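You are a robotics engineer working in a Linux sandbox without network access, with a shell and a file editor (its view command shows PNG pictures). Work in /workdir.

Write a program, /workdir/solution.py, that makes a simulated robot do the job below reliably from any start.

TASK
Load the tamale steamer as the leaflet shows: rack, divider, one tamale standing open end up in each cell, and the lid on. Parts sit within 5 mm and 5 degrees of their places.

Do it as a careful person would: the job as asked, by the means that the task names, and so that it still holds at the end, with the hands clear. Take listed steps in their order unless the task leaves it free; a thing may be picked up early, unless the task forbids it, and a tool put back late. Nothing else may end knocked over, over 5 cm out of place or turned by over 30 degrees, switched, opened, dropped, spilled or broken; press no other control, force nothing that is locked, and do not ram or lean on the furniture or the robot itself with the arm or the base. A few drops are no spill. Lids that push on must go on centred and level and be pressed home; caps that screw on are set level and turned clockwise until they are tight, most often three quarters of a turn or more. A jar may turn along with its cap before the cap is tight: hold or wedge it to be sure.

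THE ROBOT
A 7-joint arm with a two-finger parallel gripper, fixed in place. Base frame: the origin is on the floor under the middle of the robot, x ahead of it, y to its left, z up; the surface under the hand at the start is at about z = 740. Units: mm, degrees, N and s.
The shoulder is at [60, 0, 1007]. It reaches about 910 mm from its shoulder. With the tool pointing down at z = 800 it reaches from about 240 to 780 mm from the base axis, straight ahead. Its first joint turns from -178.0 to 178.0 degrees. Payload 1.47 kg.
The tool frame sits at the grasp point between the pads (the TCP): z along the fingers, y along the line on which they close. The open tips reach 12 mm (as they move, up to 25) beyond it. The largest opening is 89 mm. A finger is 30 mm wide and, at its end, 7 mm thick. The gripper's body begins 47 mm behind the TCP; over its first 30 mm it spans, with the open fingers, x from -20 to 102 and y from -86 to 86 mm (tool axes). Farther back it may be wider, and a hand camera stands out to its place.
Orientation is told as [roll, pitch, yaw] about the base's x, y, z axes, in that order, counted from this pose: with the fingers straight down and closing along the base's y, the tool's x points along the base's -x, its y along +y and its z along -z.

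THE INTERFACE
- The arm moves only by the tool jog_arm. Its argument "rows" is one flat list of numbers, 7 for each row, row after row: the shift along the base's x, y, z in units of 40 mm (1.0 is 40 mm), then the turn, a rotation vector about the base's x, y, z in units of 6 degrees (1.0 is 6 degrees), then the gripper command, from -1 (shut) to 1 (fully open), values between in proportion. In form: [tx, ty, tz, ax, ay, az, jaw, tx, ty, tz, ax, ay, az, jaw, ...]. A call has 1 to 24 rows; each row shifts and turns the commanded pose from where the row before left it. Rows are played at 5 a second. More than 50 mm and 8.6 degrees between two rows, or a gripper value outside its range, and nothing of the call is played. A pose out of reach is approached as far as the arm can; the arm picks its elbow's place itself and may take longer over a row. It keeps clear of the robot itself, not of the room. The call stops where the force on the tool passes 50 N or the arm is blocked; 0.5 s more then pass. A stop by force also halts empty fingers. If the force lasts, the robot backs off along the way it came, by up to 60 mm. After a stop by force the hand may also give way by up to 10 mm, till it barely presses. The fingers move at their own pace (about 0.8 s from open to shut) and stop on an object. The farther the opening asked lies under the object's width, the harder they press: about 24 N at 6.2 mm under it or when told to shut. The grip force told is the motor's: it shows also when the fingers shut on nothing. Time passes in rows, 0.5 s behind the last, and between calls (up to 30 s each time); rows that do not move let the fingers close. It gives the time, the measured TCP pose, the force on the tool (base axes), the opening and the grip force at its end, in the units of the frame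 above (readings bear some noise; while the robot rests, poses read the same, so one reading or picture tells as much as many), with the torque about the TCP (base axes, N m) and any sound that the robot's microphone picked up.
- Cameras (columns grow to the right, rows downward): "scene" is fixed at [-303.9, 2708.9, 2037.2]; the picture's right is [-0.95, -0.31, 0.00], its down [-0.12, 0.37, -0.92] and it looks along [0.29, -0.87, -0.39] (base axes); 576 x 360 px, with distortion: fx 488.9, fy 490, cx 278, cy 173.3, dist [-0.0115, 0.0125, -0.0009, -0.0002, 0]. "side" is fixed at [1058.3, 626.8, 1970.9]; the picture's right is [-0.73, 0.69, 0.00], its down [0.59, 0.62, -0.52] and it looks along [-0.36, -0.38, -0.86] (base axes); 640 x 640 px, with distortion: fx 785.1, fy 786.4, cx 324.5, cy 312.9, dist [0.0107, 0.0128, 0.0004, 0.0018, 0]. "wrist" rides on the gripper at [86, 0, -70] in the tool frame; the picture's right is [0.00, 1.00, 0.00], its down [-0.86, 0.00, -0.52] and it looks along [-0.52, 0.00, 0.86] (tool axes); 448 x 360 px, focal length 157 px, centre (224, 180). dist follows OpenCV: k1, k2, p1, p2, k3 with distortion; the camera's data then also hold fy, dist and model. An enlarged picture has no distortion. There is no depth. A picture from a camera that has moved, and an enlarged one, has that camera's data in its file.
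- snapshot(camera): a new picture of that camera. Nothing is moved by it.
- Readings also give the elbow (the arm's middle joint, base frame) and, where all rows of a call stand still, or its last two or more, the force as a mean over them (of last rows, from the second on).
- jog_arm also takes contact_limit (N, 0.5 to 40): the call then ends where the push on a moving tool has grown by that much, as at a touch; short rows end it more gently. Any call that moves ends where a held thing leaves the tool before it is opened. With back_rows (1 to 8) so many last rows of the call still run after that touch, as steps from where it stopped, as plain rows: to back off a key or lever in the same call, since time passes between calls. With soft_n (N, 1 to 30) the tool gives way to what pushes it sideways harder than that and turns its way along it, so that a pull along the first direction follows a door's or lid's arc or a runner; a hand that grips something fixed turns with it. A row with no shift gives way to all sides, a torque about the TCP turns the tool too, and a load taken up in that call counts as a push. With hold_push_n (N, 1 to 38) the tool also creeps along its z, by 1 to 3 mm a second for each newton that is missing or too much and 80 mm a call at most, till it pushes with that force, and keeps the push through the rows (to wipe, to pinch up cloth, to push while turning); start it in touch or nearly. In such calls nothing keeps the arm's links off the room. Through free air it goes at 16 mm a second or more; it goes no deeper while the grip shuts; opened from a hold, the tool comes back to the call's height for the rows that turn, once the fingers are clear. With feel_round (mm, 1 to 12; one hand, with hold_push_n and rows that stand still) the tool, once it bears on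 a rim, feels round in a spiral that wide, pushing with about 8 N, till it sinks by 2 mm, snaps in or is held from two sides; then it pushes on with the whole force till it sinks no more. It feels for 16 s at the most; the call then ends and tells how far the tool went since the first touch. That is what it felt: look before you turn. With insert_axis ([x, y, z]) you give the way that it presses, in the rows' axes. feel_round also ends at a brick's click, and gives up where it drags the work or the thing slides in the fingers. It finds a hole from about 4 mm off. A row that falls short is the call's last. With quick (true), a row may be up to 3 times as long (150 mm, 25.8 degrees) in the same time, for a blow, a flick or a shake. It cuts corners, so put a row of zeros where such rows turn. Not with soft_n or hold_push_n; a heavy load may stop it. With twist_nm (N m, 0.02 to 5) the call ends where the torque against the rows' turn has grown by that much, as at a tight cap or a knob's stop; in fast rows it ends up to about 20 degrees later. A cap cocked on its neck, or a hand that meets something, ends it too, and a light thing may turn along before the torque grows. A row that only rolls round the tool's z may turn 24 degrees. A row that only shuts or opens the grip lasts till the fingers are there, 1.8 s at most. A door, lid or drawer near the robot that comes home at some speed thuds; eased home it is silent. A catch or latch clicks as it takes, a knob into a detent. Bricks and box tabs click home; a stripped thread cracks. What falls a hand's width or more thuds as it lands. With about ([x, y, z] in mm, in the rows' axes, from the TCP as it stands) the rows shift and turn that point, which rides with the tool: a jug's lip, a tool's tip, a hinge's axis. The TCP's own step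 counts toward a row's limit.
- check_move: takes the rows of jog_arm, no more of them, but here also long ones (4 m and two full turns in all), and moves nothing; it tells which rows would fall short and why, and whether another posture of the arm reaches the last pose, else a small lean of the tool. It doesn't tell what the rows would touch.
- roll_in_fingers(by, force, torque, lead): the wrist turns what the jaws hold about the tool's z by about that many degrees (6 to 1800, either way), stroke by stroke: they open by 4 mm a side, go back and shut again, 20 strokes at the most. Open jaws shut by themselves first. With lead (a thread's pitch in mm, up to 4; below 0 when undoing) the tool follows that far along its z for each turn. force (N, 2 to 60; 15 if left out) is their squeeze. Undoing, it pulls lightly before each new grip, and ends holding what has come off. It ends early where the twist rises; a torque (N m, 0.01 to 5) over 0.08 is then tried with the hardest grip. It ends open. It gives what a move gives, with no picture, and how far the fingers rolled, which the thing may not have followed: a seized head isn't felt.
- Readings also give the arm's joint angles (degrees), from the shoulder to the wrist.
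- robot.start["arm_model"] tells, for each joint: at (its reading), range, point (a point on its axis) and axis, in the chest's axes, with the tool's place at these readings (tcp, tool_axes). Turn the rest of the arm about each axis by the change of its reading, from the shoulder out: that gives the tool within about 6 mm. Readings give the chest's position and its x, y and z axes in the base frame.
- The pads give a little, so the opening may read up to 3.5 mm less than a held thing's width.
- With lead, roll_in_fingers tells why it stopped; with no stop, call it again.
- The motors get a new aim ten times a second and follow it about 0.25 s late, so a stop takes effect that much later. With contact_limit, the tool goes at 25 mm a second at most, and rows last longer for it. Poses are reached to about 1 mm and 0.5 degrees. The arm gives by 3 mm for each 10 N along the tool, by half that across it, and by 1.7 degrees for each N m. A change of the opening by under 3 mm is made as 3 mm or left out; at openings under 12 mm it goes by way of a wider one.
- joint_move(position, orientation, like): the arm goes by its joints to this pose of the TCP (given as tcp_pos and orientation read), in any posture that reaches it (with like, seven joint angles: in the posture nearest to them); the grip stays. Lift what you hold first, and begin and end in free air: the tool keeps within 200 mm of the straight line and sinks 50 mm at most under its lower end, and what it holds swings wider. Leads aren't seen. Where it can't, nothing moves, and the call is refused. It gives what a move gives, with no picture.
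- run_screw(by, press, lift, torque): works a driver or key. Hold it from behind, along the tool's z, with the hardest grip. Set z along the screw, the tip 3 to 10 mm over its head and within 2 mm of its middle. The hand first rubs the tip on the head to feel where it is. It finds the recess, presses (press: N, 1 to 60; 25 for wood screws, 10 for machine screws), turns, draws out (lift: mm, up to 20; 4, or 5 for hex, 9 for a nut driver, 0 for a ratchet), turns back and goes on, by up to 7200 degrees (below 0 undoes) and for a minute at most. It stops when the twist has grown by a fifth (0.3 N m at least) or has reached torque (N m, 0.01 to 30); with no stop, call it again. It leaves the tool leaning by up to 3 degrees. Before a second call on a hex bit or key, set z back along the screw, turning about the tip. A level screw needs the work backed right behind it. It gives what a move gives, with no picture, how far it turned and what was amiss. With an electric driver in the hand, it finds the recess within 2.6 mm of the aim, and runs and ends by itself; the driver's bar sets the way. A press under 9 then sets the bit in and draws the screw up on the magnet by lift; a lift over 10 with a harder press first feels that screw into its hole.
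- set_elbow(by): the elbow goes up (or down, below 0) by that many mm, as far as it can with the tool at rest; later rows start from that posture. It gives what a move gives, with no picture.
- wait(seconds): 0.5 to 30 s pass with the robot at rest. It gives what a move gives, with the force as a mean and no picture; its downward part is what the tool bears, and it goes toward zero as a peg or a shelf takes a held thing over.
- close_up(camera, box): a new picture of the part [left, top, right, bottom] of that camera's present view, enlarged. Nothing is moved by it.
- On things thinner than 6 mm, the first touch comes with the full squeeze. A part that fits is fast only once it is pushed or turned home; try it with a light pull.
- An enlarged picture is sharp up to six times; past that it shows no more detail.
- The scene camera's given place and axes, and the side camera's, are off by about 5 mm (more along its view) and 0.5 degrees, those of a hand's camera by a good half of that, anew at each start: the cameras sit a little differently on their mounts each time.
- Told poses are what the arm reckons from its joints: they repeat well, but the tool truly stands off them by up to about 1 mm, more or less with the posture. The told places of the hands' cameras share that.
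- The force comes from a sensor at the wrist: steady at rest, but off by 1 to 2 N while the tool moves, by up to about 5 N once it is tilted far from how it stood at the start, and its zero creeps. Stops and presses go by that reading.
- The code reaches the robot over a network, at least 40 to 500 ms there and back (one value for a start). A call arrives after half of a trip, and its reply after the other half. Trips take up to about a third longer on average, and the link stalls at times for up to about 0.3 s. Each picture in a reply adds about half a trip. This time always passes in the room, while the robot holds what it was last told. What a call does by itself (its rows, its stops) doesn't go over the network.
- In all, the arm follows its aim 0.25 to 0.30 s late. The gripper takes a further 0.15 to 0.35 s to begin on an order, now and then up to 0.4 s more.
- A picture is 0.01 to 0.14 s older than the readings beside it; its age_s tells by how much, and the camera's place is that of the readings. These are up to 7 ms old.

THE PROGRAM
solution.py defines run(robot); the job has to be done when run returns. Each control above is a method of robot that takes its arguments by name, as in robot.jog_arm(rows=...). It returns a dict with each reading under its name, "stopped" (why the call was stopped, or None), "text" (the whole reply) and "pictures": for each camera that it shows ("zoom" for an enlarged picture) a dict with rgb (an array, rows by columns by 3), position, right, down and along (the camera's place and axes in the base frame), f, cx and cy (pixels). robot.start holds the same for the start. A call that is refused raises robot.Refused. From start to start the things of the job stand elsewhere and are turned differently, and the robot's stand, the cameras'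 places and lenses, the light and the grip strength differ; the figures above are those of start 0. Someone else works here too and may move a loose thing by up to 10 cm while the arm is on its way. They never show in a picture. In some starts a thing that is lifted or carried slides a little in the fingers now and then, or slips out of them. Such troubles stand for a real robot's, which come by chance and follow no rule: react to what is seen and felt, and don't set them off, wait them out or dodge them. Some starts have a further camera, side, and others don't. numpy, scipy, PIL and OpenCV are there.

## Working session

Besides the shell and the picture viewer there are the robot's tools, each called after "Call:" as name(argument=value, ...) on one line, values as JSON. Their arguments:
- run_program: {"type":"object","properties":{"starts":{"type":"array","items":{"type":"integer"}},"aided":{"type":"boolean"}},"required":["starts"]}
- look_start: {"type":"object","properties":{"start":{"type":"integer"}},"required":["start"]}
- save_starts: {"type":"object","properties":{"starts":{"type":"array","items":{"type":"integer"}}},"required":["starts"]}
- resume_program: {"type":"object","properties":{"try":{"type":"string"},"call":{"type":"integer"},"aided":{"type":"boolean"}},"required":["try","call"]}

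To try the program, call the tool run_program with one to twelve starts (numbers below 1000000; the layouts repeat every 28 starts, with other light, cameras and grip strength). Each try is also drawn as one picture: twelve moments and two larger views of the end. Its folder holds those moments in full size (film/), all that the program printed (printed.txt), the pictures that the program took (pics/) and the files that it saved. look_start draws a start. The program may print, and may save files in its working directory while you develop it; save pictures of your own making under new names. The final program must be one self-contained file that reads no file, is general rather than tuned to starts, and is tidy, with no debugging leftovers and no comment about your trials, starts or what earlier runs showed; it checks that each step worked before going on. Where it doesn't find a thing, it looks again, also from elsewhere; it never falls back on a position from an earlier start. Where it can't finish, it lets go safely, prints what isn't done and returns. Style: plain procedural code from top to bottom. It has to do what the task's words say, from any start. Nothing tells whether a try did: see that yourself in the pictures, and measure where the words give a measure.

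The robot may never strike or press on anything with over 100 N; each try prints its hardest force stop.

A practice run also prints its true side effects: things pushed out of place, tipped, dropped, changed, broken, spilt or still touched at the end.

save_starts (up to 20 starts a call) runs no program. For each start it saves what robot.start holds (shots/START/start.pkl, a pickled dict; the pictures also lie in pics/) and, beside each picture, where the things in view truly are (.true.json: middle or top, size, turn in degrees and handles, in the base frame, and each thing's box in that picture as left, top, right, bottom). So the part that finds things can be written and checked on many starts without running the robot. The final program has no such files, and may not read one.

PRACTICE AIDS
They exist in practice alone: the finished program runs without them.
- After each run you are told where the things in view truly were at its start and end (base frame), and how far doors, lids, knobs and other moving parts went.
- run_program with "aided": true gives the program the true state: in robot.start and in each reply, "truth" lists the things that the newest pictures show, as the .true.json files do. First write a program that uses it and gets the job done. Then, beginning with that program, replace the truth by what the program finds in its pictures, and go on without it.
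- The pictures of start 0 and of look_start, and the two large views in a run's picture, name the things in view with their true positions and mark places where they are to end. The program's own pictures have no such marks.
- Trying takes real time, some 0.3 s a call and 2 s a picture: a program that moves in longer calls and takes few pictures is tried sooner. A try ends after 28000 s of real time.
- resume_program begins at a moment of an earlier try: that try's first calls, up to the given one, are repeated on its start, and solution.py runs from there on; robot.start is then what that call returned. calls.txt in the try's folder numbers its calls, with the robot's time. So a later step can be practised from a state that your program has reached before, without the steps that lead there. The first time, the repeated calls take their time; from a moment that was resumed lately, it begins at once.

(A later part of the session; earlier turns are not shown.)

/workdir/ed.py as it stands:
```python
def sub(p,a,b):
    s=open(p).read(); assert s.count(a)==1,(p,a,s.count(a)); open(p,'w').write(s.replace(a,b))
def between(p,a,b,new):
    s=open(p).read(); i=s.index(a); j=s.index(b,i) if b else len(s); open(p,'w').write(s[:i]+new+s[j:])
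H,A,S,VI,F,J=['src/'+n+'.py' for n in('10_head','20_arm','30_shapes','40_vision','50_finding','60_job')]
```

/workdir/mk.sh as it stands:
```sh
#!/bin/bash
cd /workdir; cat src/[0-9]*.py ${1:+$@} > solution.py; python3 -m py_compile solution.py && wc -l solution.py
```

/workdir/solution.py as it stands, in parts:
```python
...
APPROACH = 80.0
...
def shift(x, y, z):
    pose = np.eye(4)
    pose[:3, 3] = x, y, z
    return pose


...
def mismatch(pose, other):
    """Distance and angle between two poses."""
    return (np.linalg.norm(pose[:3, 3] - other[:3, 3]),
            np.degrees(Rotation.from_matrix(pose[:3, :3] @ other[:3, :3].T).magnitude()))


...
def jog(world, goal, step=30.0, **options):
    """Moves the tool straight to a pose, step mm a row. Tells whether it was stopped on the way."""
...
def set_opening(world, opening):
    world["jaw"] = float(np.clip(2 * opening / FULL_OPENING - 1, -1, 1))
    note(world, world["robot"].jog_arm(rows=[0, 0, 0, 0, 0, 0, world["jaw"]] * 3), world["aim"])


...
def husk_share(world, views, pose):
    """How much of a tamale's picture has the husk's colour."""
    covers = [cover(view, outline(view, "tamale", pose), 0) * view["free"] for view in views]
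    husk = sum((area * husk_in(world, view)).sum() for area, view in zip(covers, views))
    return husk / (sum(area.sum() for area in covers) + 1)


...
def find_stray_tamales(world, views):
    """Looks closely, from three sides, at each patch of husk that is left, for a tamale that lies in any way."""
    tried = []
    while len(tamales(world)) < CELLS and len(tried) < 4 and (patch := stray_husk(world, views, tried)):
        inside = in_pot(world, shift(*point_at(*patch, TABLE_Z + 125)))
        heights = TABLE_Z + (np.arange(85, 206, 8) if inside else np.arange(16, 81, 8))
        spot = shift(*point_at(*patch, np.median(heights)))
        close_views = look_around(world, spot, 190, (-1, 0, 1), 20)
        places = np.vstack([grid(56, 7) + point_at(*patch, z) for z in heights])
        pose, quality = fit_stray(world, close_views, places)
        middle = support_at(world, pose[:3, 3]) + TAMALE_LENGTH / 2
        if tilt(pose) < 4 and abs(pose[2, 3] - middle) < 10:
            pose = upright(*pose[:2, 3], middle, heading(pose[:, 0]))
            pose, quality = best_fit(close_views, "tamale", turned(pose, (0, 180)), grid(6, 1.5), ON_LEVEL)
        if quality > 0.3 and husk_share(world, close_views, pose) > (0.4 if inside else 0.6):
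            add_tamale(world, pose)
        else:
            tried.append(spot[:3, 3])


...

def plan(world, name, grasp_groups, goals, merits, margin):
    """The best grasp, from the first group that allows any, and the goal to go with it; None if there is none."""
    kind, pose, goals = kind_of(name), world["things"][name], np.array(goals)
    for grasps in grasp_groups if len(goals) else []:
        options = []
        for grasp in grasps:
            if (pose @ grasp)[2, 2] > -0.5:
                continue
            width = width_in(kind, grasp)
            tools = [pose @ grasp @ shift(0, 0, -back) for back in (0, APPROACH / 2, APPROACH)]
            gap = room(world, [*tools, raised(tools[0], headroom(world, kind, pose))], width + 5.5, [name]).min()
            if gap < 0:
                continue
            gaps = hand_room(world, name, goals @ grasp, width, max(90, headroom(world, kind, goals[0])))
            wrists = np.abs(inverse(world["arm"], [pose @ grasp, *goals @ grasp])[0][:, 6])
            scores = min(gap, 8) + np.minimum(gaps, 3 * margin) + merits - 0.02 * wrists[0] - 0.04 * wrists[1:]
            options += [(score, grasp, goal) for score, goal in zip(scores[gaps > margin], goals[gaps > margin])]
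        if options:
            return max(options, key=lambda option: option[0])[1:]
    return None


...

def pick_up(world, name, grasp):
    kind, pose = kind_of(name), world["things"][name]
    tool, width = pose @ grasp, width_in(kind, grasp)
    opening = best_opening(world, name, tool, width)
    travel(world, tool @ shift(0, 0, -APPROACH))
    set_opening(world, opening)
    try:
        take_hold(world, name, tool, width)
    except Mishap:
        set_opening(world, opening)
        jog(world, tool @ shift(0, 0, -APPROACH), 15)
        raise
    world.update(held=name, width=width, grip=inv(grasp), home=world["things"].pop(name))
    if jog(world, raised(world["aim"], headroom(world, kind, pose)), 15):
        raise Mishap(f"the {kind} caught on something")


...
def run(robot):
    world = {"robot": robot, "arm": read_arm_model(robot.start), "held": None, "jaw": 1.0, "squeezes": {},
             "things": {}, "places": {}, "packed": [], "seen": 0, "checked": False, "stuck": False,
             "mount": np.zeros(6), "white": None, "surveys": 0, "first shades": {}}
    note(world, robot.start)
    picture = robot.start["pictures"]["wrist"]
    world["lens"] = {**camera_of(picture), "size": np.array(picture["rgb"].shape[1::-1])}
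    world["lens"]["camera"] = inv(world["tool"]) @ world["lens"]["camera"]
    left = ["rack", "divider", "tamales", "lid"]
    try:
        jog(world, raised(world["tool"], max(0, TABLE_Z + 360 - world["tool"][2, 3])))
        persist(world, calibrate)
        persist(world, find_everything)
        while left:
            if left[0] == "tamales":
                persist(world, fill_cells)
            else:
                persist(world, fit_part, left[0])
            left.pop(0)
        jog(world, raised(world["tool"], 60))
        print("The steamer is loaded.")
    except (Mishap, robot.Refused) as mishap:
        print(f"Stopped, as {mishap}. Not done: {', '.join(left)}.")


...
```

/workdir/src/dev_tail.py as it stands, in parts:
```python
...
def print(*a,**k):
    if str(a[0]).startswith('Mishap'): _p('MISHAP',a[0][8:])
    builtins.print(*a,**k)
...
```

```bash
cd /workdir && ls runs | tail -8 && cat tt.sh tq.sh && cat src/dev_tail.py src/dev_drop.py && ls runs/030_start96 && ./tt.sh 030_start96 | cut -c1-170 | head -60
```

```text
029_start89
029_start90
030_start91
030_start92
030_start93
030_start94
030_start95
030_start96
#!/bin/bash
# tt.sh run : only tamale-level events after first DROP
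awk '/^DROP/{f=1} f' runs/$1/trace.txt | grep 'DROP\|MISHAP\|CARRY\|SHOVE\|plan.*None\|fit find_stray q' | grep -v 'tilt 90 -> .* tilt 0 pads 3 lean 70 w 47\|, 69\] tilt 0 -> .*87\] tilt 0' | sed -e 's/ [0-9.]*s$//; s/, /,/g; s/tamale //; s/fit find_//' | cut -c1-${2:-140}
#!/bin/bash
# tq.sh run from to [width]: trace without surveys
./tr.sh $1 $2 $3 400 | grep -v 'fit look_into_pot\|travel<survey\|travel<view\|PIC.*survey\|fit_closely deck\|back_off<back_off\|PIC.*look_around' | sed -e 's/ cmd [0-9.]*//' | cut -c1-${4:-150}


# ======================================================== development logging (not part of the final program)
import pickle, time, sys, traceback
_LOG=[]; _F=open('trace.txt','w'); _W={}
def _p(*a): print(*a,file=_F,flush=True)
def _truth(truth):
    out={}; k=0
    for t in truth or []:
        x,y,z=t['centre']; yaw=t['yaw']; n=t['name'].split()[-1]; f=t['foot_top_z'][0]
        if n=='tamale': out[f'tamale {k}']=upright(x,y,z,yaw)@turn('x',-t['tilt']); k+=1
        elif t['tilt']>8 and n in('rack','divider','lid'): out[n]=upright(x,y,z,yaw)@turn('x',-t['tilt'])@shift(0,0,-t['size'][2]/2)
        elif n=='divider': out[n]=upright(x,y,f,yaw+180)@shift(-4.35,0,0)
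        elif n in('pot','rack','lid'): out[n]=upright(x,y,f,yaw)
    return out
class _Proxy:
    def __init__(s,r): s.r=r; s.start=r.start; s.Refused=r.Refused; s.n=0; s.truth=None
    def __getattr__(s,name):
        def call(**k):
            s.n+=1
            try: r=getattr(s.r,name)(**k)
            except s.Refused as e: _p(s.n,name,'REFUSED',e); raise
            w=_W['w']; who=sys._getframe(1); chain=[]
            while who and len(chain)<3:
                if who.f_code.co_name not in('<lambda>','call','_wrapped','close_up','photograph'): chain.append(who.f_code.co_name)
                who=who.f_back
            if name=='close_up':
                s.truth=r.get('truth'); _LOG.append(dict(n=s.n,tag='<'.join(chain),pic=r['pictures']['zoom'],tool=w['tool'],w=w['opening'],truth=s.truth,held=w['held'],grip=w.get('grip'),things=dict(w['things']),mount=w['mount'],white=w['white'],packed=list(w['packed']),fits=[]))
                _p(s.n,'PIC',len(_LOG)-1,_LOG[-1]['tag'])
            else:
                _p(s.n,f"{r['time_s']:.1f}",'<'.join(chain),r['tcp_pos'],r['orientation'],'F',r['wrist_force'],'w',r['grip_width'],r['finger_force'],f"cmd {(w['jaw']+1)*44.4:.1f}",'q',np.round(r['joint angles']).astype(int).tolist(),(r['stopped'] or '')[:60],*[l for l in r['text'].split('\n') if any(x in l for x in('heard','leant','slid'))])
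            return r
        return call
_best_fit=best_fit
def best_fit(views,kind,*a,**k):
    t0=time.process_time(); pose,q=_best_fit(views,kind,*a,**k); who=sys._getframe(1).f_code.co_name; s=''
    T=[v for n,v in _truth(_W['w']['robot'].truth).items() if kind_of(n)==kind.replace('deck','rack')]
    if T:
        t=min(T,key=lambda v:np.linalg.norm(v[:3,3]-pose[:3,3])); ax=2 if tilt(t)>45 else 0
        per={'divider':CELL_ANGLE,'lid':1e-3}.get(kind,180 if ax==0 else 360)
        s=f"err {np.round(pose[:3,3]-t[:3,3],1).tolist()} yaw {wrap(heading(pose[:,ax])-heading(t[:,ax]),per):.1f} tilt {tilt(pose):.1f}/{tilt(t):.0f}"
    if who=='fit_closely' and 'search_poses' in (sys._getframe(3).f_code.co_name,sys._getframe(4).f_code.co_name): pass
    elif who not in('search_poses','<genexpr>','fit_stray') and (who!='sweep_table' or (q>.35 and kind not in('board','leaflet'))): _p('    fit',who,kind,f'q {q:.2f}',np.round(pose[:3,3],1).tolist(),s,f'{time.process_time()-t0:.1f}s')
    if _LOG and who!='fit_stray': _LOG[-1]['fits'].append((who,kind,pose,q))
    return pose,q
_plan_move=plan_move
def plan_move(world,name):
    t0=time.process_time(); c=_plan_move(world,name)
    _p('    plan',name,c and (np.round(c[1][:3,3]).tolist(),'tilt',round(tilt(c[1])),'lean',round(180-tilt(c[0]))),f'{time.process_time()-t0:.1f}s'); return c
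_note=note
def note(world,reply,aim=None): _W['w']=world; return _note(world,reply,aim)
import builtins
def print(*a,**k):
    if str(a[0]).startswith('Mishap'): _p('MISHAP',a[0][8:])
    builtins.print(*a,**k)
_run=run
def run(robot):
    try: _run(_Proxy(robot))
    except KeyError as e: print(e) if "dev stop" in str(e) else traceback.print_exc(file=sys.stdout)
    except Exception: traceback.print_exc(file=sys.stdout)
    _p('mount',_W['w']['mount'].round(2),'white',_W['w']['white'],_W['w']['squeezes']); pickle.dump(_LOG,open('log.pkl','wb'))
_fit_part=fit_part
def fit_part(world,name):
    if name=='lid':
        T=_truth(world['robot'].truth); W={'things':T}
        for n,p in T.items():
            if n in('pot','lid') or 'pot' not in T: continue
            if n=='rack' or n=='divider': s=min(seats(W,n),key=lambda s:mismatch(p,s)[1]); m=mismatch(p,s)
            else:
                s=min(seats(W,'tamale'),key=lambda s:sum(mismatch(p,s))); m=(mismatch(p,s)[0],wrap(heading(p[:,0])-heading(s[:,0]),180),tilt(p))
            _p('TRUE',n,np.round(m,1).tolist())
    return _fit_part(world,name)
_search=search_poses
def search_poses(views,kind,g,p):
    pose,q=_search(views,kind,g,p); _p('    search',kind,len(g),f'q {q:.2f}',np.round(pose[:3,3]).tolist(),'tilt',round(tilt(pose)),'truth',[(t['centre'],t['tilt']) for t in _W['w']['robot'].truth or [] if t['name'].endswith(kind)]); return pose,q
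_fs=fit_stray
def fit_stray(world,views,places):
    pose,q=_fs(world,views,places); T=[t for t in world['robot'].truth if t['name'].endswith('tamale')]
    t=min(T,key=lambda t:np.linalg.norm(pose[:3,3]-t['centre'])); _LOG[-1]['fits'].append(('find_stray_tamales','tamale',pose,q))
    _p(f"    fit find_stray q {q:.2f} husk {husk_share(world,views,pose):.2f}",np.round(pose[:3,3]-world['things']['pot'][:3,3]).astype(int).tolist(),f"d {np.linalg.norm(pose[:3,3]-t['centre']):.1f} tilt {tilt(pose):.0f}/{t['tilt']}"); return pose,q
_carry=carry
def carry(world,name,grasp,goal):
    p=world['things'][name]; _p('CARRY',name,np.round(p[:3,3]-world['things']['pot'][:3,3]).astype(int).tolist(),f'tilt {tilt(p):.0f} ->',np.round(goal[:3,3]-world['things']['pot'][:3,3]).astype(int).tolist(),f'tilt {tilt(goal):.0f} pads {(grasp@[0,0,14,1])[2]:.0f} lean {180-tilt(grasp):.0f} w {width_in(kind_of(name),grasp)}'); return _carry(world,name,grasp,goal)
_shove=shove
def shove(world,a,b): _p('SHOVE',np.round(a[:3,3]),np.round(b[:3,3]-a[:3,3])); return _shove(world,a,b)

_come=come_alongside
def come_alongside(world,tool):
    _come(world,tool); kind=kind_of(world['held']); order=['rack','divider','tamale','lid']
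    D=_W.setdefault('drops',list(DROPS[int(world['things']['pot'][0,3]*977)%len(DROPS)] if isinstance(DROPS[0],list) else DROPS))
    D[:]=[d for d in D if order.index(d[0])>=order.index(kind)]
    if not D and STOP(world): _p('STOP'); raise KeyError('dev stop')
    if D and D[0][0]==kind and sum(seated(world,n) for n in tamales(world))>=(D[0][2:] or [0])[0]:
        d=D.pop(0)[1]; d=np.random.uniform(*d) if isinstance(d,tuple) else d
        c=world['things']['pot'][:2,3]; g=world['aim'].copy(); u=g[:2,3]-c; g[:2,3]=c+u/np.linalg.norm(u)*d
        jog(world,g,30); _p('DROP',kind,round(d)); print('DROP',kind,round(d)); world['held']=None; set_opening(world,world['width']+8); set_opening(world,world['width']+8); raise Mishap('dropped')
calls.txt
film
film.png
log.pkl
pics
printed.txt
solution.py
trace.txt
DROP 74
MISHAP dropped.
    stray q 0.55 husk 0.90 [7,60,144] d 0.4 tilt 41/40
    stray q 0.44 husk 0.67 [53,39,91] d 4.2 tilt 14/12
    stray q 0.30 husk 0.39 [-41,39,193] d 72.1 tilt 149/40
    stray q 0.40 husk 0.38 [-63,-1,190] d 103.5 tilt 162/40
CARRY 33 [7,60,144] tilt 41 -> [35,199,35] tilt 90 pads 3 lean 70 w 37
MISHAP the fingers touched something on their way to the tamale.
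    stray q 0.57 husk 0.89 [6,59,143] d 1.1 tilt 42/41
    stray q 0.49 husk 0.56 [59,46,123] d 35.2 tilt 177/12
    stray q 0.31 husk 0.41 [-41,39,202] d 77.5 tilt 150/41
CARRY 41 [-41,39,202] tilt 150 -> [36,220,30] tilt 90 pads -20 lean 90 w 47
MISHAP the can't be gripped gently.
    stray q 0.57 husk 0.89 [5,58,144] d 0.6 tilt 41/41
    stray q 0.41 husk 0.69 [52,38,85] d 4.8 tilt 13/12
    stray q 0.31 husk 0.41 [-44,46,189] d 68.0 tilt 152/41
CARRY 48 [-44,46,189] tilt 152 -> [-43,365,30] tilt 90 pads -20 lean 100 w 47
MISHAP the can't be gripped gently.
    stray q 0.56 husk 0.90 [5,58,143] d 1.0 tilt 42/41
    stray q 0.43 husk 0.56 [56,46,124] d 36.6 tilt 177/12
    stray q 0.31 husk 0.40 [-41,39,202] d 76.9 tilt 149/41
CARRY 55 [-41,39,202] tilt 149 -> [-43,366,30] tilt 90 pads -20 lean 90 w 47
MISHAP the can't be gripped gently.
    stray q 0.57 husk 0.89 [6,58,143] d 1.1 tilt 42/41
    stray q 0.44 husk 0.69 [52,38,87] d 3.9 tilt 14/12
    stray q 0.32 husk 0.40 [-41,39,202] d 77.3 tilt 150/41
    stray q 0.22 husk 0.02 [-114,-10,77] d 58.3 tilt 153/0
    stray q 0.24 husk 0.00 [-115,4,78] d 63.9 tilt 176/0
CARRY 60 [6,58,143] tilt 42 -> [-46,185,69] tilt 0 pads 3 lean 70 w 45
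MISHAP the fingers touched something on their way to the tamale.
    stray q 0.55 husk 0.90 [5,59,142] d 0.9 tilt 43/42
    stray q 0.50 husk 0.56 [59,47,121] d 34.0 tilt 177/11
    stray q 0.25 husk 0.02 [-108,26,81] d 55.3 tilt 137/0
    stray q 0.30 husk 0.39 [-42,38,201] d 77.8 tilt 150/42
    stray q 0.24 husk 0.02 [-109,-6,78] d 54.6 tilt 149/0
CARRY 66 [5,59,142] tilt 43 -> [-16,324,35] tilt 90 pads 3 lean 70 w 37
MISHAP the fingers touched something on their way to the tamale.
    stray q 0.57 husk 0.90 [4,57,142] d 0.8 tilt 44/43
    stray q 0.46 husk 0.54 [59,47,123] d 35.3 tilt 177/11
    stray q 0.32 husk 0.40 [-43,38,200] d 77.4 tilt 150/43
CARRY 74 [-43,38,200] tilt 150 -> [-43,366,30] tilt 90 pads -20 lean 100 w 47
MISHAP the can't be gripped gently.
    stray q 0.56 husk 0.90 [3,56,141] d 1.0 tilt 44/43
    stray q 0.40 husk 0.61 [56,40,86] d 2.7 tilt 12/11
    stray q 0.36 husk 0.40 [-49,38,176] d 65.1 tilt 135/43
    stray q 0.30 husk 0.39 [-44,37,201] d 77.7 tilt 149/43
CARRY 79 [3,56,141] tilt 44 -> [-46,185,69] tilt 0 pads 3 lean 70 w 45
MISHAP the fingers touched something on their way to the tamale.
    stray q 0.57 husk 0.90 [3,56,141] d 1.2 tilt 45/44
    stray q 0.50 husk 0.68 [54,40,87] d 2.2 tilt 170/11
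    stray q 0.26 husk 0.02 [-109,-8,80] d 53.3 tilt 151/0
    stray q 0.35 husk 0.46 [-50,35,181] d 69.5 tilt 134/44
CARRY 87 [-50,35,181] tilt 134 -> [-87,188,69] tilt 0 pads 3 lean 75 w 36
MISHAP the can't be gripped gently.
    stray q 0.55 husk 0.91 [3,55,140] d 1.4 tilt 45/45
    stray q 0.43 husk 0.69 [53,39,91] d 4.7 tilt 14/11
    stray q 0.25 husk 0.02 [-112,-13,78] d 55.8 tilt 149/0
    stray q 0.26 husk 0.00 [-117,35,81] d 63.8 tilt 46/0
    stray q 0.32 husk 0.39 [-45,39,196] d 75.6 tilt 150/45
CARRY 92 [3,55,140] tilt 45 -> [-46,186,69] tilt 0 pads 3 lean 70 w 45
```

```bash
cd /workdir && grep -n 'CARRY\|DROP' runs/030_start96/trace.txt | sed -n '10,16p' | cut -c1-150; awk '/^DROP/{f=1} f' runs/030_start96/trace.txt | grep -A14 'CARRY tamale 33' | cut -c1-220; grep -B1 -A1 'TRUE' runs/030_start96/trace.txt | head; ls runs/030_start96/pics | tail -3; awk '/^DROP/{f=1} f' runs/030_start96/trace.txt | grep 'PIC.*look_around' | head -8
```

```text
483:CARRY tamale 26 [-140, 301, 29] tilt 91 -> [-77, 308, 69] tilt 0 pads 3 lean 85 w 45
528:CARRY tamale 26 [-77, 307, 69] tilt 0 -> [-10, 63, 87] tilt 0 pads 31 lean 0 w 33
561:CARRY tamale 25 [-24, 419, 29] tilt 90 -> [-28, 425, 69] tilt 0 pads 3 lean 70 w 47
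593:CARRY tamale 25 [-27, 423, 69] tilt 0 -> [-56, 31, 87] tilt 0 pads 31 lean 0 w 33
631:CARRY tamale 24 [110, 214, 29] tilt 90 -> [113, 173, 69] tilt 0 pads 3 lean 70 w 47
666:CARRY tamale 24 [114, 172, 69] tilt 0 -> [-59, -24, 87] tilt 0 pads 31 lean 0 w 33
700:CARRY tamale 22 [115, 292, 29] tilt 90 -> [12, 422, 69] tilt 0 pads 3 lean 75 w 47
CARRY tamale 33 [7, 60, 144] tilt 41 -> [35, 199, 35] tilt 90 pads 3 lean 70 w 37
606 961.5 travel<pick_up<carry [446.9, -38.1, 1028.4] [0.8, 15.7, -98.3] F [0.6, 0.3, -0.1] w 88.4 0.1 cmd 88.8 q [-12, -17, -2, 126, 16, 73, -100] 
607 962.8 travel<pick_up<carry [470.8, -23.6, 992.0] [11.4, 27.7, -85.7] F [0.5, 0.1, -0.4] w 88.4 0.1 cmd 88.8 q [-18, -14, 0, 131, 33, 66, -124] 
608 964.2 travel<pick_up<carry [490.8, -32.4, 957.6] [27.1, 31.6, -75.6] F [0.5, -0.5, -0.3] w 88.4 0.0 cmd 88.8 q [-22, -10, 0, 137, 49, 58, -147] 
609 966.0 set_opening<pick_up<carry [490.7, -32.2, 957.6] [27.0, 31.6, -75.6] F [0.6, -0.4, -0.3] w 51.6 0.1 cmd 52.0 q [-22, -10, 0, 137, 49, 58, -147] 
610 969.3 jog<take_hold<pick_up [509.4, -1.5, 916.8] [27.0, 31.5, -75.6] F [0.6, -0.3, 0.2] w 51.6 0.0 cmd 52.0 q [-18, -4, 3, 138, 56, 50, -150] stopped in row 9: the force on the tool changed by as much a
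611 970.6 set_opening<pick_up<carry [509.4, -1.5, 916.9] [27.0, 31.5, -75.6] F [0.5, -0.5, 0.4] w 51.6 0.0 cmd 52.0 q [-18, -4, 3, 138, 55, 50, -150] 
612 972.2 jog<pick_up<carry [490.1, -31.8, 957.7] [27.2, 31.9, -75.7] F [0.6, -0.2, -0.3] w 51.6 0.1 cmd 52.0 q [-22, -10, 0, 137, 50, 58, -147] 
MISHAP the fingers touched something on their way to the tamale.
613 973.6 jog<back_off<persist [473.2, -31.5, 996.3] [27.2, 31.9, -75.7] F [1.1, -0.3, -0.1] w 51.6 0.0 cmd 52.0 q [-22, -16, -1, 137, 46, 64, -143] 
614 975.9 set_opening<back_off<persist [473.3, -31.4, 996.2] [27.2, 31.9, -75.6] F [1.1, -0.4, -0.2] w 88.4 0.0 cmd 88.8 q [-22, -16, -1, 137, 46, 64, -143] 
615 977.3 travel<survey<find_everything [492.7, 21.4, 1030.5] [10.8, 32.5, -90.9] F [0.7, 0.1, -0.3] w 88.4 0.0 cmd 88.8 q [-12, -14, -2, 127, 37, 67, -114] 
616 978.7 travel<survey<find_everything [504.2, 74.0, 1064.5] [-0.4, 26.9, -105.9] F [0.7, -0.2, -0.2] w 88.4 0.0 cmd 88.8 q [-2, -12, -1, 118, 28, 70, -86] 
617 980.1 travel<survey<find_everything [510.3, 127.7, 1102.6] [-4.3, 19.0, -120.1] F [0.5, -0.1, 0.1] w 88.4 0.1 cmd 88.8 q [8, -10, 0, 109, 18, 73, -57] 
618 981.5 travel<survey<find_everything [510.1, 181.1, 1143.5] [-2.7, 14.3, -135.3] F [0.6, 0.0, 0.1] w 88.4 0.0 cmd 88.8 q [17, -7, 1, 100, 9, 76, -29] 
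995_zoom.png
999_zoom.json
999_zoom.png
538 PIC 95 look_around<look_into_pot<find_everything
545 PIC 96 look_around<look_into_pot<find_everything
552 PIC 97 look_around<find_stray_tamales<find_everything
556 PIC 98 look_around<find_stray_tamales<find_everything
560 PIC 99 look_around<find_stray_tamales<find_everything
567 PIC 100 look_around<find_stray_tamales<find_everything
571 PIC 101 look_around<find_stray_tamales<find_everything
575 PIC 102 look_around<find_stray_tamales<find_everything
```

```bash
cd /workdir && cat dev.py | head -60
```

```text
import pickle, time, glob, sys
from PIL import Image
import numpy as np
np.set_printoptions(precision=2,suppress=True,linewidth=170)
for _f in sorted(glob.glob('/workdir/src/[0-9]*.py')): exec(compile(open(_f).read(),_f,'exec'))
inv=np.linalg.inv
def truth_things(truth):
    out={}; k=0
    for t in truth:
        x,y,z=t['centre']; yaw=t['yaw']; n=t['name'].split()[-1]; f=t['foot_top_z'][0]
        if n=='tamale': out[f'tamale {k}']=upright(x,y,z,yaw)@turn('x',-t['tilt']); k+=1
        elif n=='divider': out[n]=upright(x,y,f,yaw+180)@shift(-4.35,0,0)
        elif n=='leaflet': out[n]=upright(x,y,f,yaw+90)@shift(-96.5,0,0)
        elif n=='board': out[n]=upright(x,y,f,yaw+90)
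        elif n in('pot','rack','lid'): out[n]=upright(x,y,f,yaw)
    return out
def near(T,P): return min([v for k,v in T.items() if 'tamale' in k],key=lambda v:np.linalg.norm(v[:3,3]-P[:3,3]))
def load(run): return pickle.load(open(f'/workdir/runs/{run}/log.pkl','rb'))
def V(e,mount=None): return dict(read_view(dict(mount=e.get('mount',np.zeros(6)) if mount is None else mount,tool=e['tool'],opening=e['w']),e['pic']),rgb=e['pic']['rgb'])
def draw(view,items,sc=2,gamma=.7,mask=True):
    im=cv2.resize((255*(view['rgb']/255.)**gamma).astype(np.uint8),None,fx=sc,fy=sc,interpolation=cv2.INTER_CUBIC)
    if mask:
        for c in cv2.findContours(cv2.resize(view['free'],None,fx=sc,fy=sc).astype(np.uint8),cv2.RETR_LIST,cv2.CHAIN_APPROX_SIMPLE)[0]: cv2.polylines(im,[c],True,(255,0,255),1)
    for it in items:
        kind,pose=it[:2]; col=it[2] if len(it)>2 else (0,255,0)
        p=(project(view,outline(view,kind,pose))+.5+.5j)*sc-.5-.5j
        for a,b in p:
            a,b=a+(b-a)*.2,a+(b-a)*.8
            if max(abs(a),abs(b))<1e4: cv2.line(im,(int(a.real*16),int(a.imag*16)),(int(b.real*16),int(b.imag*16)),col,1,cv2.LINE_AA,4)
    return im
def sheet(ims,n,out='/tmp/a.png',labels=None):
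    h,w=ims[0].shape[:2]; ims=[cv2.resize(i,(w,h)) for i in ims]
    for i,l in zip(ims,labels or []): cv2.putText(i,str(l),(4,16),0,.5,(255,255,0),1)
    while len(ims)%n: ims.append(ims[0]*0)
    Image.fromarray(np.vstack([np.hstack(ims[i:i+n]) for i in range(0,len(ims),n)])).save(out)
def diff(A,B):
    D=inv(B)@A; return np.r_[D[:3,3],Rotation.from_matrix(D[:3,:3]).as_rotvec(degrees=True)]
def all_truth(run):
    T={}
    for e in load(run)[:4][::-1]: T.update({k:v for k,v in truth_things(e['truth']).items() if 'tamale' not in k})
    st=int(run.split('start')[1])%28
    for f in glob.glob(f'/workdir/shots/{st}/pics/*.true.json'):
        import json; j=json.load(open(f)); j=j if isinstance(j,list) else j.get('things',[])
        for k,v in truth_things([t for t in j if t['name'].split()[-1] in('board','leaflet')]).items(): T.setdefault(k,v)
    return T
RUNS=['009_start8','009_start1','010_start2']+[r.split('/')[-1] for r in sorted(glob.glob('/workdir/runs/011_*'))]
def cal_run(run):
    E=[e for e in load(run) if e['tag']=='rack']; views=[V(e) for e in E]; R=truth_things(E[0]['truth'])['rack']
    fits=[best_fit([v],'rack',[R@turn('z',a) for a in(-2,0,2)],grid(9,1.5),np.diag([5,5,5,1,1,3.]),keep=1,blur=1)[0] for v in views]
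    m,p,r=calibrate({},views,fits); return m,diff(p,R),r
def fit_consts(kind,names,groups,freedom,reaches=(4,3,2,2,1.5,1.5)):
    G=globals(); x=np.array([G[n] for n in names],float); x0=x.copy(); n=len(x)
    def setp(x): G.update(zip(names,x))
    for reach in reaches:
        A=np.eye(n)*.3; b=(x0-x)*.3; tot=[]
        for g in groups:
            setp(x); g[1]=refine(g[0],kind,g[1],freedom,(reach+2,reach)); H=np.zeros((n+len(freedom),)*2); H[n:,n:]=np.eye(len(freedom)); h=np.zeros(len(H))
            for v in g[0]:
                setp(x); pc=outline_from(v,kind,g[1]); m0,n0=pieces_in_view(v,apply(g[1],pc)); o,w=edge_offsets(v,m0,n0,reach); J=[]; tot.append([w.mean(),np.sqrt((w*o**2).sum()/(w.sum()+1e-9))])
                for i in range(n):
```

```bash
cd /workdir && cat runs/02[7-9]_*/trace.txt runs/030_*/trace.txt | grep 'fit find_stray q' | python3 -c "
import sys,re,numpy as np
R=[]
for l in sys.stdin:
    m=re.search(r'q ([\d.]+) husk ([\d.]+) \[(.*?)\] d ([\d.]+) tilt (\d+)/(\d+)',l)
    if not m: continue
    p=list(map(int,m[3].split(','))); R.append((float(m[1]),float(m[2]),np.hypot(p[0],p[1])<96,float(m[4]),p[2]))
R=np.array(R); print(len(R))
for ins in (1,0):
    A=R[(R[:,2]==ins)&(R[:,0]>0.3)&(R[:,1]>(0.4 if ins else .6))]
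    good=A[A[:,3]<12]; bad=A[A[:,3]>=45]; mid=A[(A[:,3]>=12)&(A[:,3]<45)]
    print('inside',ins,len(good),len(mid),len(bad))
    print(' good lowest',[(a,b) for a,b in good[np.argsort(good[:,0]+good[:,1])][:14,:2].tolist()])
    print(' bad highest',[(a,b) for a,b in bad[np.argsort(-bad[:,0]-bad[:,1])][:14,:2].tolist()])
"

```

```text
282
inside 1 117 8 6
 good lowest [(0.34, 0.53), (0.37, 0.56), (0.46, 0.48), (0.46, 0.5), (0.51, 0.45), (0.5, 0.46), (0.45, 0.51), (0.46, 0.51), (0.46, 0.51), (0.5, 0.47), (0.47, 0.51), (0.46, 0.52), (0.52, 0.47), (0.45, 0.54)]
 bad highest [(0.35, 0.67), (0.41, 0.49), (0.35, 0.46), (0.31, 0.41), (0.31, 0.41), (0.31, 0.41)]
inside 0 95 0 0
 good lowest [(0.37, 0.72), (0.45, 0.67), (0.53, 0.62), (0.4, 0.79), (0.55, 0.67), (0.49, 0.75), (0.49, 0.76), (0.53, 0.78), (0.65, 0.67), (0.65, 0.68), (0.67, 0.66), (0.64, 0.7), (0.58, 0.76), (0.55, 0.79)]
 bad highest []
```

```bash
cd /workdir && cp -r src /tmp/src_before_misses && cat > /tmp/e1.py <<'EOF'
exec(open('/workdir/ed.py').read())
sub(F,"""        if quality > 0.3 and husk_share(world, close_views, pose) > (0.4 if inside else 0.6):
""","""        if quality > 0.3 and husk_share(world, close_views, pose) > max(0.4 if inside else 0.6, 0.85 - quality):
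""")
sub(J,'''def plan(world, name, grasp_groups, goals, merits, margin):''','''def failed_twice(world, tool):
    """Whether taking hold from about this pose has gone wrong twice."""
    return sum(np.less(mismatch(tool, miss), (8, 12)).all() for miss in world["misses"]) > 1


def plan(world, name, grasp_groups, goals, merits, margin):''')
sub(J,"""            if (pose @ grasp)[2, 2] > -0.5:
""","""            if (pose @ grasp)[2, 2] > -0.5 or failed_twice(world, pose @ grasp):
""")
sub(J,"""    except Mishap:
        set_opening(world, opening)
        jog(world, tool @ shift(0, 0, -APPROACH), 15)
        raise
    world.update(held=name, width=width, grip=inv(grasp), home=world["things"].pop(name))
""","""    except Mishap:
        world["misses"].append(tool)
        set_opening(world, opening)
        jog(world, tool @ shift(0, 0, -APPROACH), 15)
        raise
    world.update(held=name, width=width, grip=inv(grasp), home=world["things"].pop(name), misses=[], stuck=False)
""")
sub(J,"""    pick_up(world, name, grasp)
    world["stuck"] = False
""","""    pick_up(world, name, grasp)
""")
sub(J,'''"checked": False, "stuck": False,
''','''"checked": False, "stuck": False, "misses": [],
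''')
EOF
python3 /tmp/e1.py && ./mk.sh && awk 'length>120' solution.py; python3 -m pyflakes solution.py 2>/dev/null; tail -c 200 src/40_vision.py | cat -A | tail -4; grep -n -B3 '^# -----' solution.py | grep -v '^--' | head -70 | cut -c1-60
```

```text
1613 solution.py
    qualities = [match(views, kind, fit)[0] for fit in fits]$
    return fits[np.argmax(qualities)], max(qualities)$
$
$
63-    """A step went wrong; a fresh look may mend it."""
64-
65-
66:# -------------------------------------------------------
151-    return pairs[np.hypot(*pairs.T) <= reach] @ np.array
152-
153-
154:# ------------------------------------------------------
209-    return joints, inside & (np.linalg.norm(error, axis=
210-
211-
212:# ------------------------------------------------------
311-    return gaps
312-
313-
314:# ------------------------------------------------------
386-        raise Mishap("the arm was stopped on its way")
387-
388-
389:# ------------------------------------------------------
510-            "lid": lid_outline, "board": board_outline, 
511-
512-
513:# ------------------------------------------------------
599-    return close_up(world, [*corner, *(corner + extent)]
600-
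601-
602:# ------------------------------------------------------
688-    return fits[np.argmax(qualities)], max(qualities)
689-
690-
691:# ------------------------------------------------------
1137-        raise Mishap("the pot is not where it was")
1138-
1139-
1140:# -----------------------------------------------------
1341-    return plan_tamale(world, name) if kind_of(name) ==
1342-
1343-
1344:# -----------------------------------------------------
1511-    find_everything(world)
1512-
1513-
1514:# -----------------------------------------------------
```

Call:
run_program(starts=[97,112], aided=true)

```text
start 97: the program ran to its end; ended at 1680 s after 1005 calls; force stops 0; side effects: none; picture: runs/031_start97/film.png
truly, at the start (base frame, mm): steamer pot middle [516.0, 47.0, 819.0], turned 1.0 degrees; steamer rack middle [435.0, -202.0, 814.0], turned -88.0 degrees; steamer divider middle [647.0, -167.0, 796.0], turned -99.0 degrees; husk tamale middle [426.0, 485.0, 768.0], turned -77.0 degrees; husk tamale middle [444.0, 409.0, 768.0], turned -77.0 degrees; husk tamale middle [461.0, 333.0, 768.0], turned -77.0 degrees; husk tamale middle [478.0, 257.0, 768.0], turned -77.0 degrees; husk tamale middle [579.0, 480.0, 768.0], turned -77.0 degrees; husk tamale middle [597.0, 404.0, 768.0], turned -77.0 degrees; husk tamale middle [614.0, 328.0, 768.0], turned -77.0 degrees; steamer lid middle [614.0, -459.0, 766.0], turned -57.0 degrees; tamale board middle [525.0, 388.0, 746.0], turned -77.0 degrees
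truly, at the end (base frame, mm): steamer pot middle [516.0, 47.0, 819.0], turned 1.0 degrees; steamer lid middle [517.0, 46.0, 916.0], turned -11.0 degrees
Mishap: the tamale slipped out of the fingers.
Mishap: the tamale slipped out of the fingers.
Mishap: the tamale has moved.
Mishap: the tamale is not where it should be.
Mishap: the tamale is not in the fingers as it should be.
Mishap: the tamale slipped out of the fingers.
Mishap: the tamale slipped out of the fingers.
Mishap: the tamale has moved.
Mishap: the tamale slipped out of the fingers.
Mishap: the tamale slipped out of the fingers.
The steamer is loaded.

start 112: the program ran to its end; ended at 732 s after 468 calls; force stops 0; side effects: none; picture: runs/031_start112/film.png
truly, at the start (base frame, mm): steamer pot middle [524.0, 69.0, 819.0], turned -2.0 degrees; steamer rack middle [436.0, -146.0, 814.0], turned -96.0 degrees; steamer divider middle [703.0, -171.0, 796.0], turned -70.0 degrees; husk tamale middle [414.0, 470.0, 768.0], turned -85.0 degrees; husk tamale middle [421.0, 392.0, 768.0], turned -85.0 degrees; husk tamale middle [427.0, 314.0, 768.0], turned -85.0 degrees; husk tamale middle [434.0, 237.0, 768.0], turned -85.0 degrees; husk tamale middle [565.0, 444.0, 768.0], turned -85.0 degrees; husk tamale middle [571.0, 366.0, 768.0], turned -85.0 degrees; husk tamale middle [578.0, 288.0, 768.0], turned -85.0 degrees; steamer lid middle [480.0, -446.0, 766.0], turned 140.0 degrees; tamale board middle [499.0, 360.0, 746.0], turned -85.0 degrees
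truly, at the end (base frame, mm): steamer pot middle [524.0, 69.0, 819.0], turned -2.0 degrees; steamer lid middle [526.0, 70.0, 916.0], turned -166.0 degrees
The steamer is loaded.
```

View /workdir/runs/031_start97/film.png

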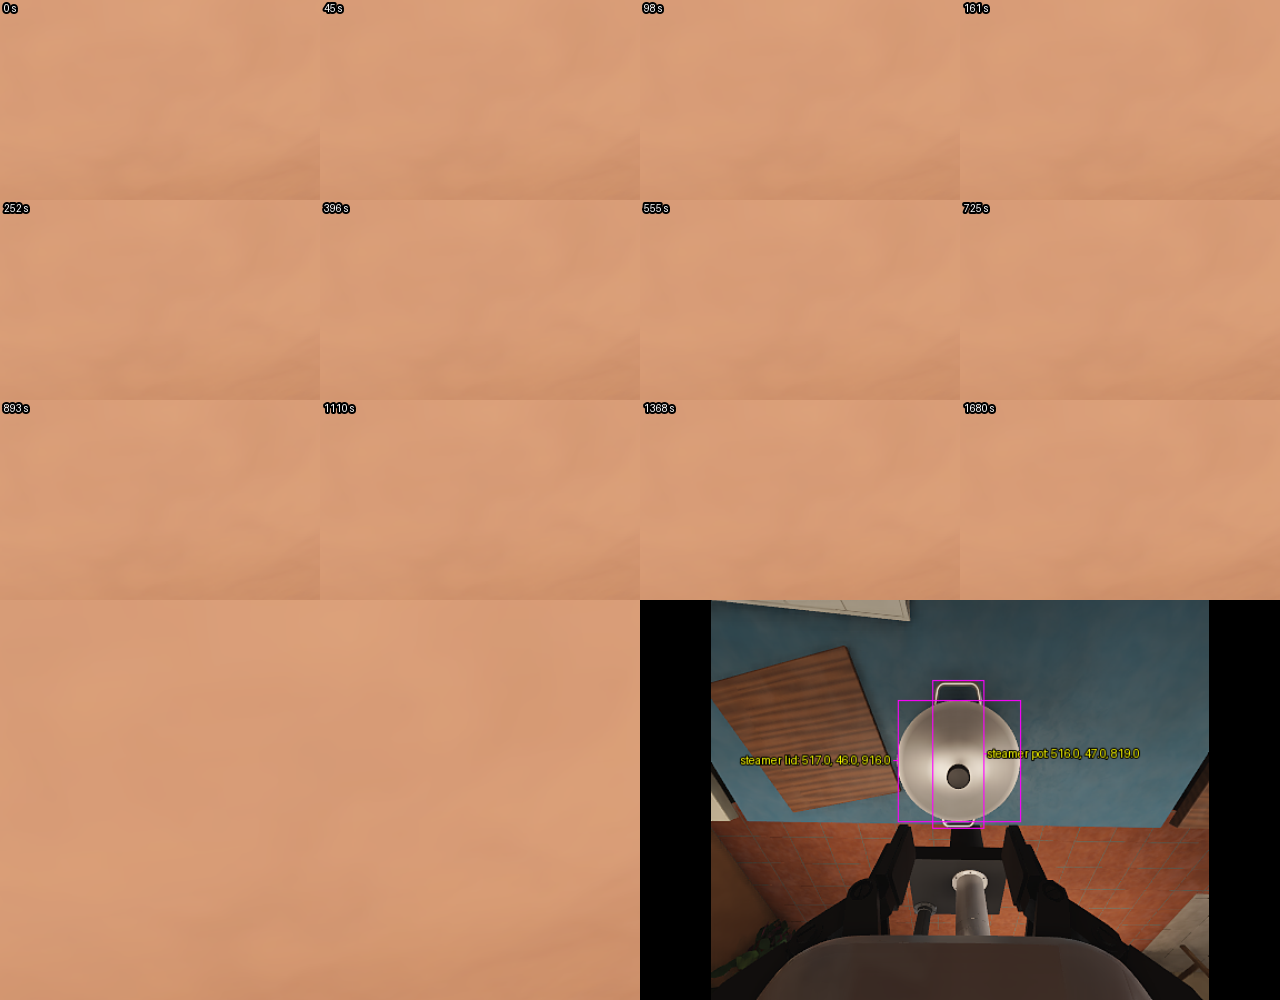

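```bash
cd /workdir && ls runs/031_start97 runs/031_start97/film | head -30; ls runs/031_start97/pics | tail -6; head -c 1500 runs/031_start97/calls.txt
```

```text
runs/031_start97:
calls.txt
film
film.png
pics
printed.txt
solution.py

runs/031_start97/film:
00_0s.png
01_45s.png
02_98s.png
03_161s.png
04_252s.png
05_396s.png
06_555s.png
07_725s.png
08_893s.png
09_1110s.png
10_1368s.png
11_1680s.png
991_zoom.json
991_zoom.png
995_zoom.json
995_zoom.png
999_zoom.json
999_zoom.png
1 1.3 s jog_arm
2 2.9 s joint_move
3 4.4 s joint_move
4 5.9 s joint_move
5 7.5 s joint_move
6 9.0 s joint_move
7 9.3 s close_up
8 11.5 s joint_move
9 13.0 s joint_move
10 13.3 s close_up
11 14.8 s joint_move
12 16.3 s joint_move
13 16.6 s close_up
14 22.1 s joint_move
15 23.7 s joint_move
16 25.2 s joint_move
17 26.8 s joint_move
18 27.1 s close_up
19 28.8 s joint_move
20 29.1 s close_up
21 30.9 s joint_move
22 32.5 s joint_move
23 34.0 s joint_move
24 34.3 s close_up
25 36.1 s joint_move
26 37.7 s joint_move
27 39.2 s joint_move
28 39.5 s close_up
29 41.2 s joint_move
30 41.5 s close_up
31 43.5 s joint_move
32 45.0 s joint_move
33 47.3 s joint_move
34 48.9 s joint_move
35 49.1 s close_up
36 51.4 s joint_move
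37 52.7 s joint_move
38 52.9 s close_up
39 54.6 s joint_move
40 55.9 s joint_move
41 56.2 s close_up
42 61.7 s joint_move
43 63.2 s joint_move
44 64.7 s joint_move
45 65.0 s close_up
46 66.7 s joint_move
47 68.2 s joint_move
48 69.7 s joint_move
49 71.2 s joint_move
50 72.7 s joint_move
51 74.2 s joint_move
52 74.4 s close_up
53 77.9 s joint_move
54 79.3 s joint_move
55 79.6 s close_up
56 83.2 s joint_move
57 84.6 s joint_move
58 86.1 s joint_move
59 88.1 s jog_arm
60 92.1 s jog_arm
61 92.3 s close_up
62 94.5 s jog_arm
63 96.1 s jog_arm
64 97.7 s joint_move
65 99.1 s joint_move
66 100.6 s joint_move
67 101.7 s joint_move
68 103.3 s joint_move
69 103.6 s close_up
70 104.1 s close_up
71 105.3 s jog_arm
72 112.8 s jog_arm
73 115.3 s jog_arm
74 117.3 s jog_arm
75 119.3 s jog
```

```bash
cd /workdir && grep -n -A12 'def pinch_gently' runs/023_start*/solution.py | head -14 | cut -d- -f2- | cut -c1-150; for r in runs/019_* runs/020_* runs/023_* runs/029_* runs/030_*; do echo "$(basename $r) slips $(grep -c 'slipped' $r/printed.txt) carries $(grep -c 'pinch_gently' $r/trace.txt) forces $(grep 'pinch_gently' $r/trace.txt | sed 's/.* w [0-9.]* \([0-9.]*\) cmd.*/\1/' | head -16 | tr '\n' ' ')"; done
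```

```text
runs/023_start32/solution.py:1272:def pinch_gently(world, width):
1273-    """Closes on a tamale just firmly enough to carry it: a hard grip would crush it."""
1274-    opening, squeeze = world["opening"], world["squeezes"].get(width, 3.9)
1275-    for _ in range(6):
1276-        set_opening(world, width - squeeze)
1277-        if 3.3 < world["grip force"] < 8:
1278-            world["squeezes"][width] = squeeze
1279-            return
1280-        squeeze += np.clip((5.3 - world["grip force"]) / 3, -2, 1.2)
1281-        set_opening(world, opening)
1282-    raise Mishap("the tamale can't be gripped gently")
1283-
1284-
-
019_start28 slips 1 carries 15 forces 5.6 4.8 5.1 4.8 5.8 5.7 4.3 5.0 5.0 6.6 3.7 5.3 5.4 4.0 3.9 
019_start34 slips 0 carries 16 forces 5.1 4.8 4.8 4.1 5.5 6.1 4.4 4.3 4.8 4.3 7.0 3.4 4.4 4.3 5.4 3.4 
019_start35 slips 4 carries 19 forces 4.6 4.7 3.1 0.1 4.4 6.4 5.4 6.1 4.7 5.2 3.9 5.6 4.6 5.3 4.4 4.6 
019_start40 slips 0 carries 16 forces 3.6 3.3 0.1 5.0 5.1 5.8 4.9 4.4 4.9 5.6 3.4 5.8 4.7 5.1 3.4 4.1 
020_start29 slips 0 carries 19 forces 4.9 3.6 4.7 3.5 5.0 3.2 0.0 4.3 3.6 5.0 3.6 5.3 3.1 0.0 5.7 4.2 
020_start30 slips 2 carries 17 forces 6.6 6.5 5.7 6.3 7.1 6.4 5.7 6.2 5.1 5.8 6.7 5.7 7.3 5.8 7.3 5.8 
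020_start31 slips 0 carries 17 forces 6.1 6.0 4.7 4.2 6.0 5.5 4.4 5.3 4.8 5.8 5.7 4.8 5.5 5.0 6.0 7.6 
020_start32 slips 3 carries 31 forces 3.8 3.3 0.0 3.9 5.6 4.3 5.1 4.9 5.7 4.1 4.9 4.0 5.1 3.6 4.9 6.0 
020_start36 slips 0 carries 16 forces 4.6 4.9 7.0 5.4 3.7 4.6 6.2 4.0 5.0 5.7 4.3 5.5 4.5 6.6 5.1 4.0 
020_start37 slips 0 carries 14 forces 6.6 5.8 6.0 5.8 7.2 5.6 6.7 6.4 7.2 5.2 6.5 6.0 6.5 5.3 
020_start38 slips 4 carries 45 forces 4.3 4.3 9.4 0.0 6.6 3.4 1.3 0.1 3.8 4.3 4.2 4.2 3.9 5.3 4.3 0.2 
020_start39 slips 0 carries 14 forces 4.8 4.5 4.4 4.2 4.3 4.2 3.9 4.9 3.9 4.5 5.4 3.6 5.2 4.8 
023_start32 slips 5 carries 22 forces 5.7 3.2 0.1 5.0 7.0 2.7 0.0 5.3 5.5 5.4 5.2 5.5 5.8 5.5 5.9 5.2 
023_start34 slips 0 carries 14 forces 4.8 4.4 6.5 3.9 6.1 6.3 4.5 4.6 5.6 5.8 3.9 4.6 6.2 4.1 
023_start35 slips 0 carries 14 forces 4.8 4.2 4.6 4.4 4.4 4.5 3.8 3.9 3.8 4.2 4.3 4.0 3.6 4.3 
023_start38 slips 1 carries 18 forces 4.6 3.9 3.8 1.9 0.0 3.6 6.9 3.8 7.2 3.6 6.1 3.9 6.8 3.9 7.1 3.5 
029_start84 slips 5 carries 59 forces 5.2 4.1 6.6 3.9 5.8 5.3 4.2 4.4 0.7 0.1 0.2 0.1 1.3 0.1 3.5 4.2 
029_start85 slips 7 carries 62 forces 5.6 4.7 4.7 4.7 4.8 4.1 3.8 4.6 5.2 5.1 3.2 0.0 4.6 3.5 0.3 0.1 
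029_start86 slips 1 carries 23 forces 6.4 6.4 4.8 4.7 4.3 5.8 5.4 8.7 0.1 4.5 7.8 7.3 4.6 6.8 5.5 6.0 
029_start87 slips 1 carries 47 forces 4.2 4.7 5.2 4.9 5.9 4.1 6.0 5.3 4.8 3.6 4.0 1.3 0.1 0.9 0.1 4.6 
029_start89 slips 6 carries 55 forces 4.6 4.7 5.9 4.6 6.5 3.4 5.9 5.1 6.5 5.9 5.6 0.1 0.0 3.7 4.3 5.3 
029_start90 slips 2 carries 36 forces 5.2 4.8 6.2 5.8 4.8 6.0 5.7 0.2 0.0 0.2 0.0 1.3 0.0 3.4 2.5 0.1 
030_start91 slips 0 carries 22 forces 3.7 3.8 3.6 4.0 4.7 3.8 3.2 0.0 5.4 3.4 3.2 0.0 5.0 3.9 5.0 3.9 
030_start92 slips 1 carries 60 forces 5.7 3.4 4.5 3.9 4.6 3.8 5.1 4.1 4.1 4.3 4.2 4.0 2.6 0.2 5.0 5.2 
030_start93 slips 0 carries 16 forces 5.1 4.7 4.2 4.0 4.2 3.7 6.1 4.3 4.0 3.5 4.4 3.9 4.3 4.4 3.6 4.3 
030_start94 slips 0 carries 16 forces 6.5 5.1 5.2 4.3 5.3 4.9 4.8 3.9 6.8 4.0 6.3 4.3 4.4 4.1 4.1 4.4 
030_start95 slips 1 carries 28 forces 4.2 4.4 4.3 4.4 4.8 4.3 4.4 3.9 4.4 3.8 4.2 4.9 3.9 5.6 4.2 3.8 
030_start96 slips 3 carries 113 forces 5.4 4.5 6.1 4.9 4.1 4.8 4.2 10.9 0.1 7.1 0.0 4.2 11.0 0.0 5.0 5.2 
```

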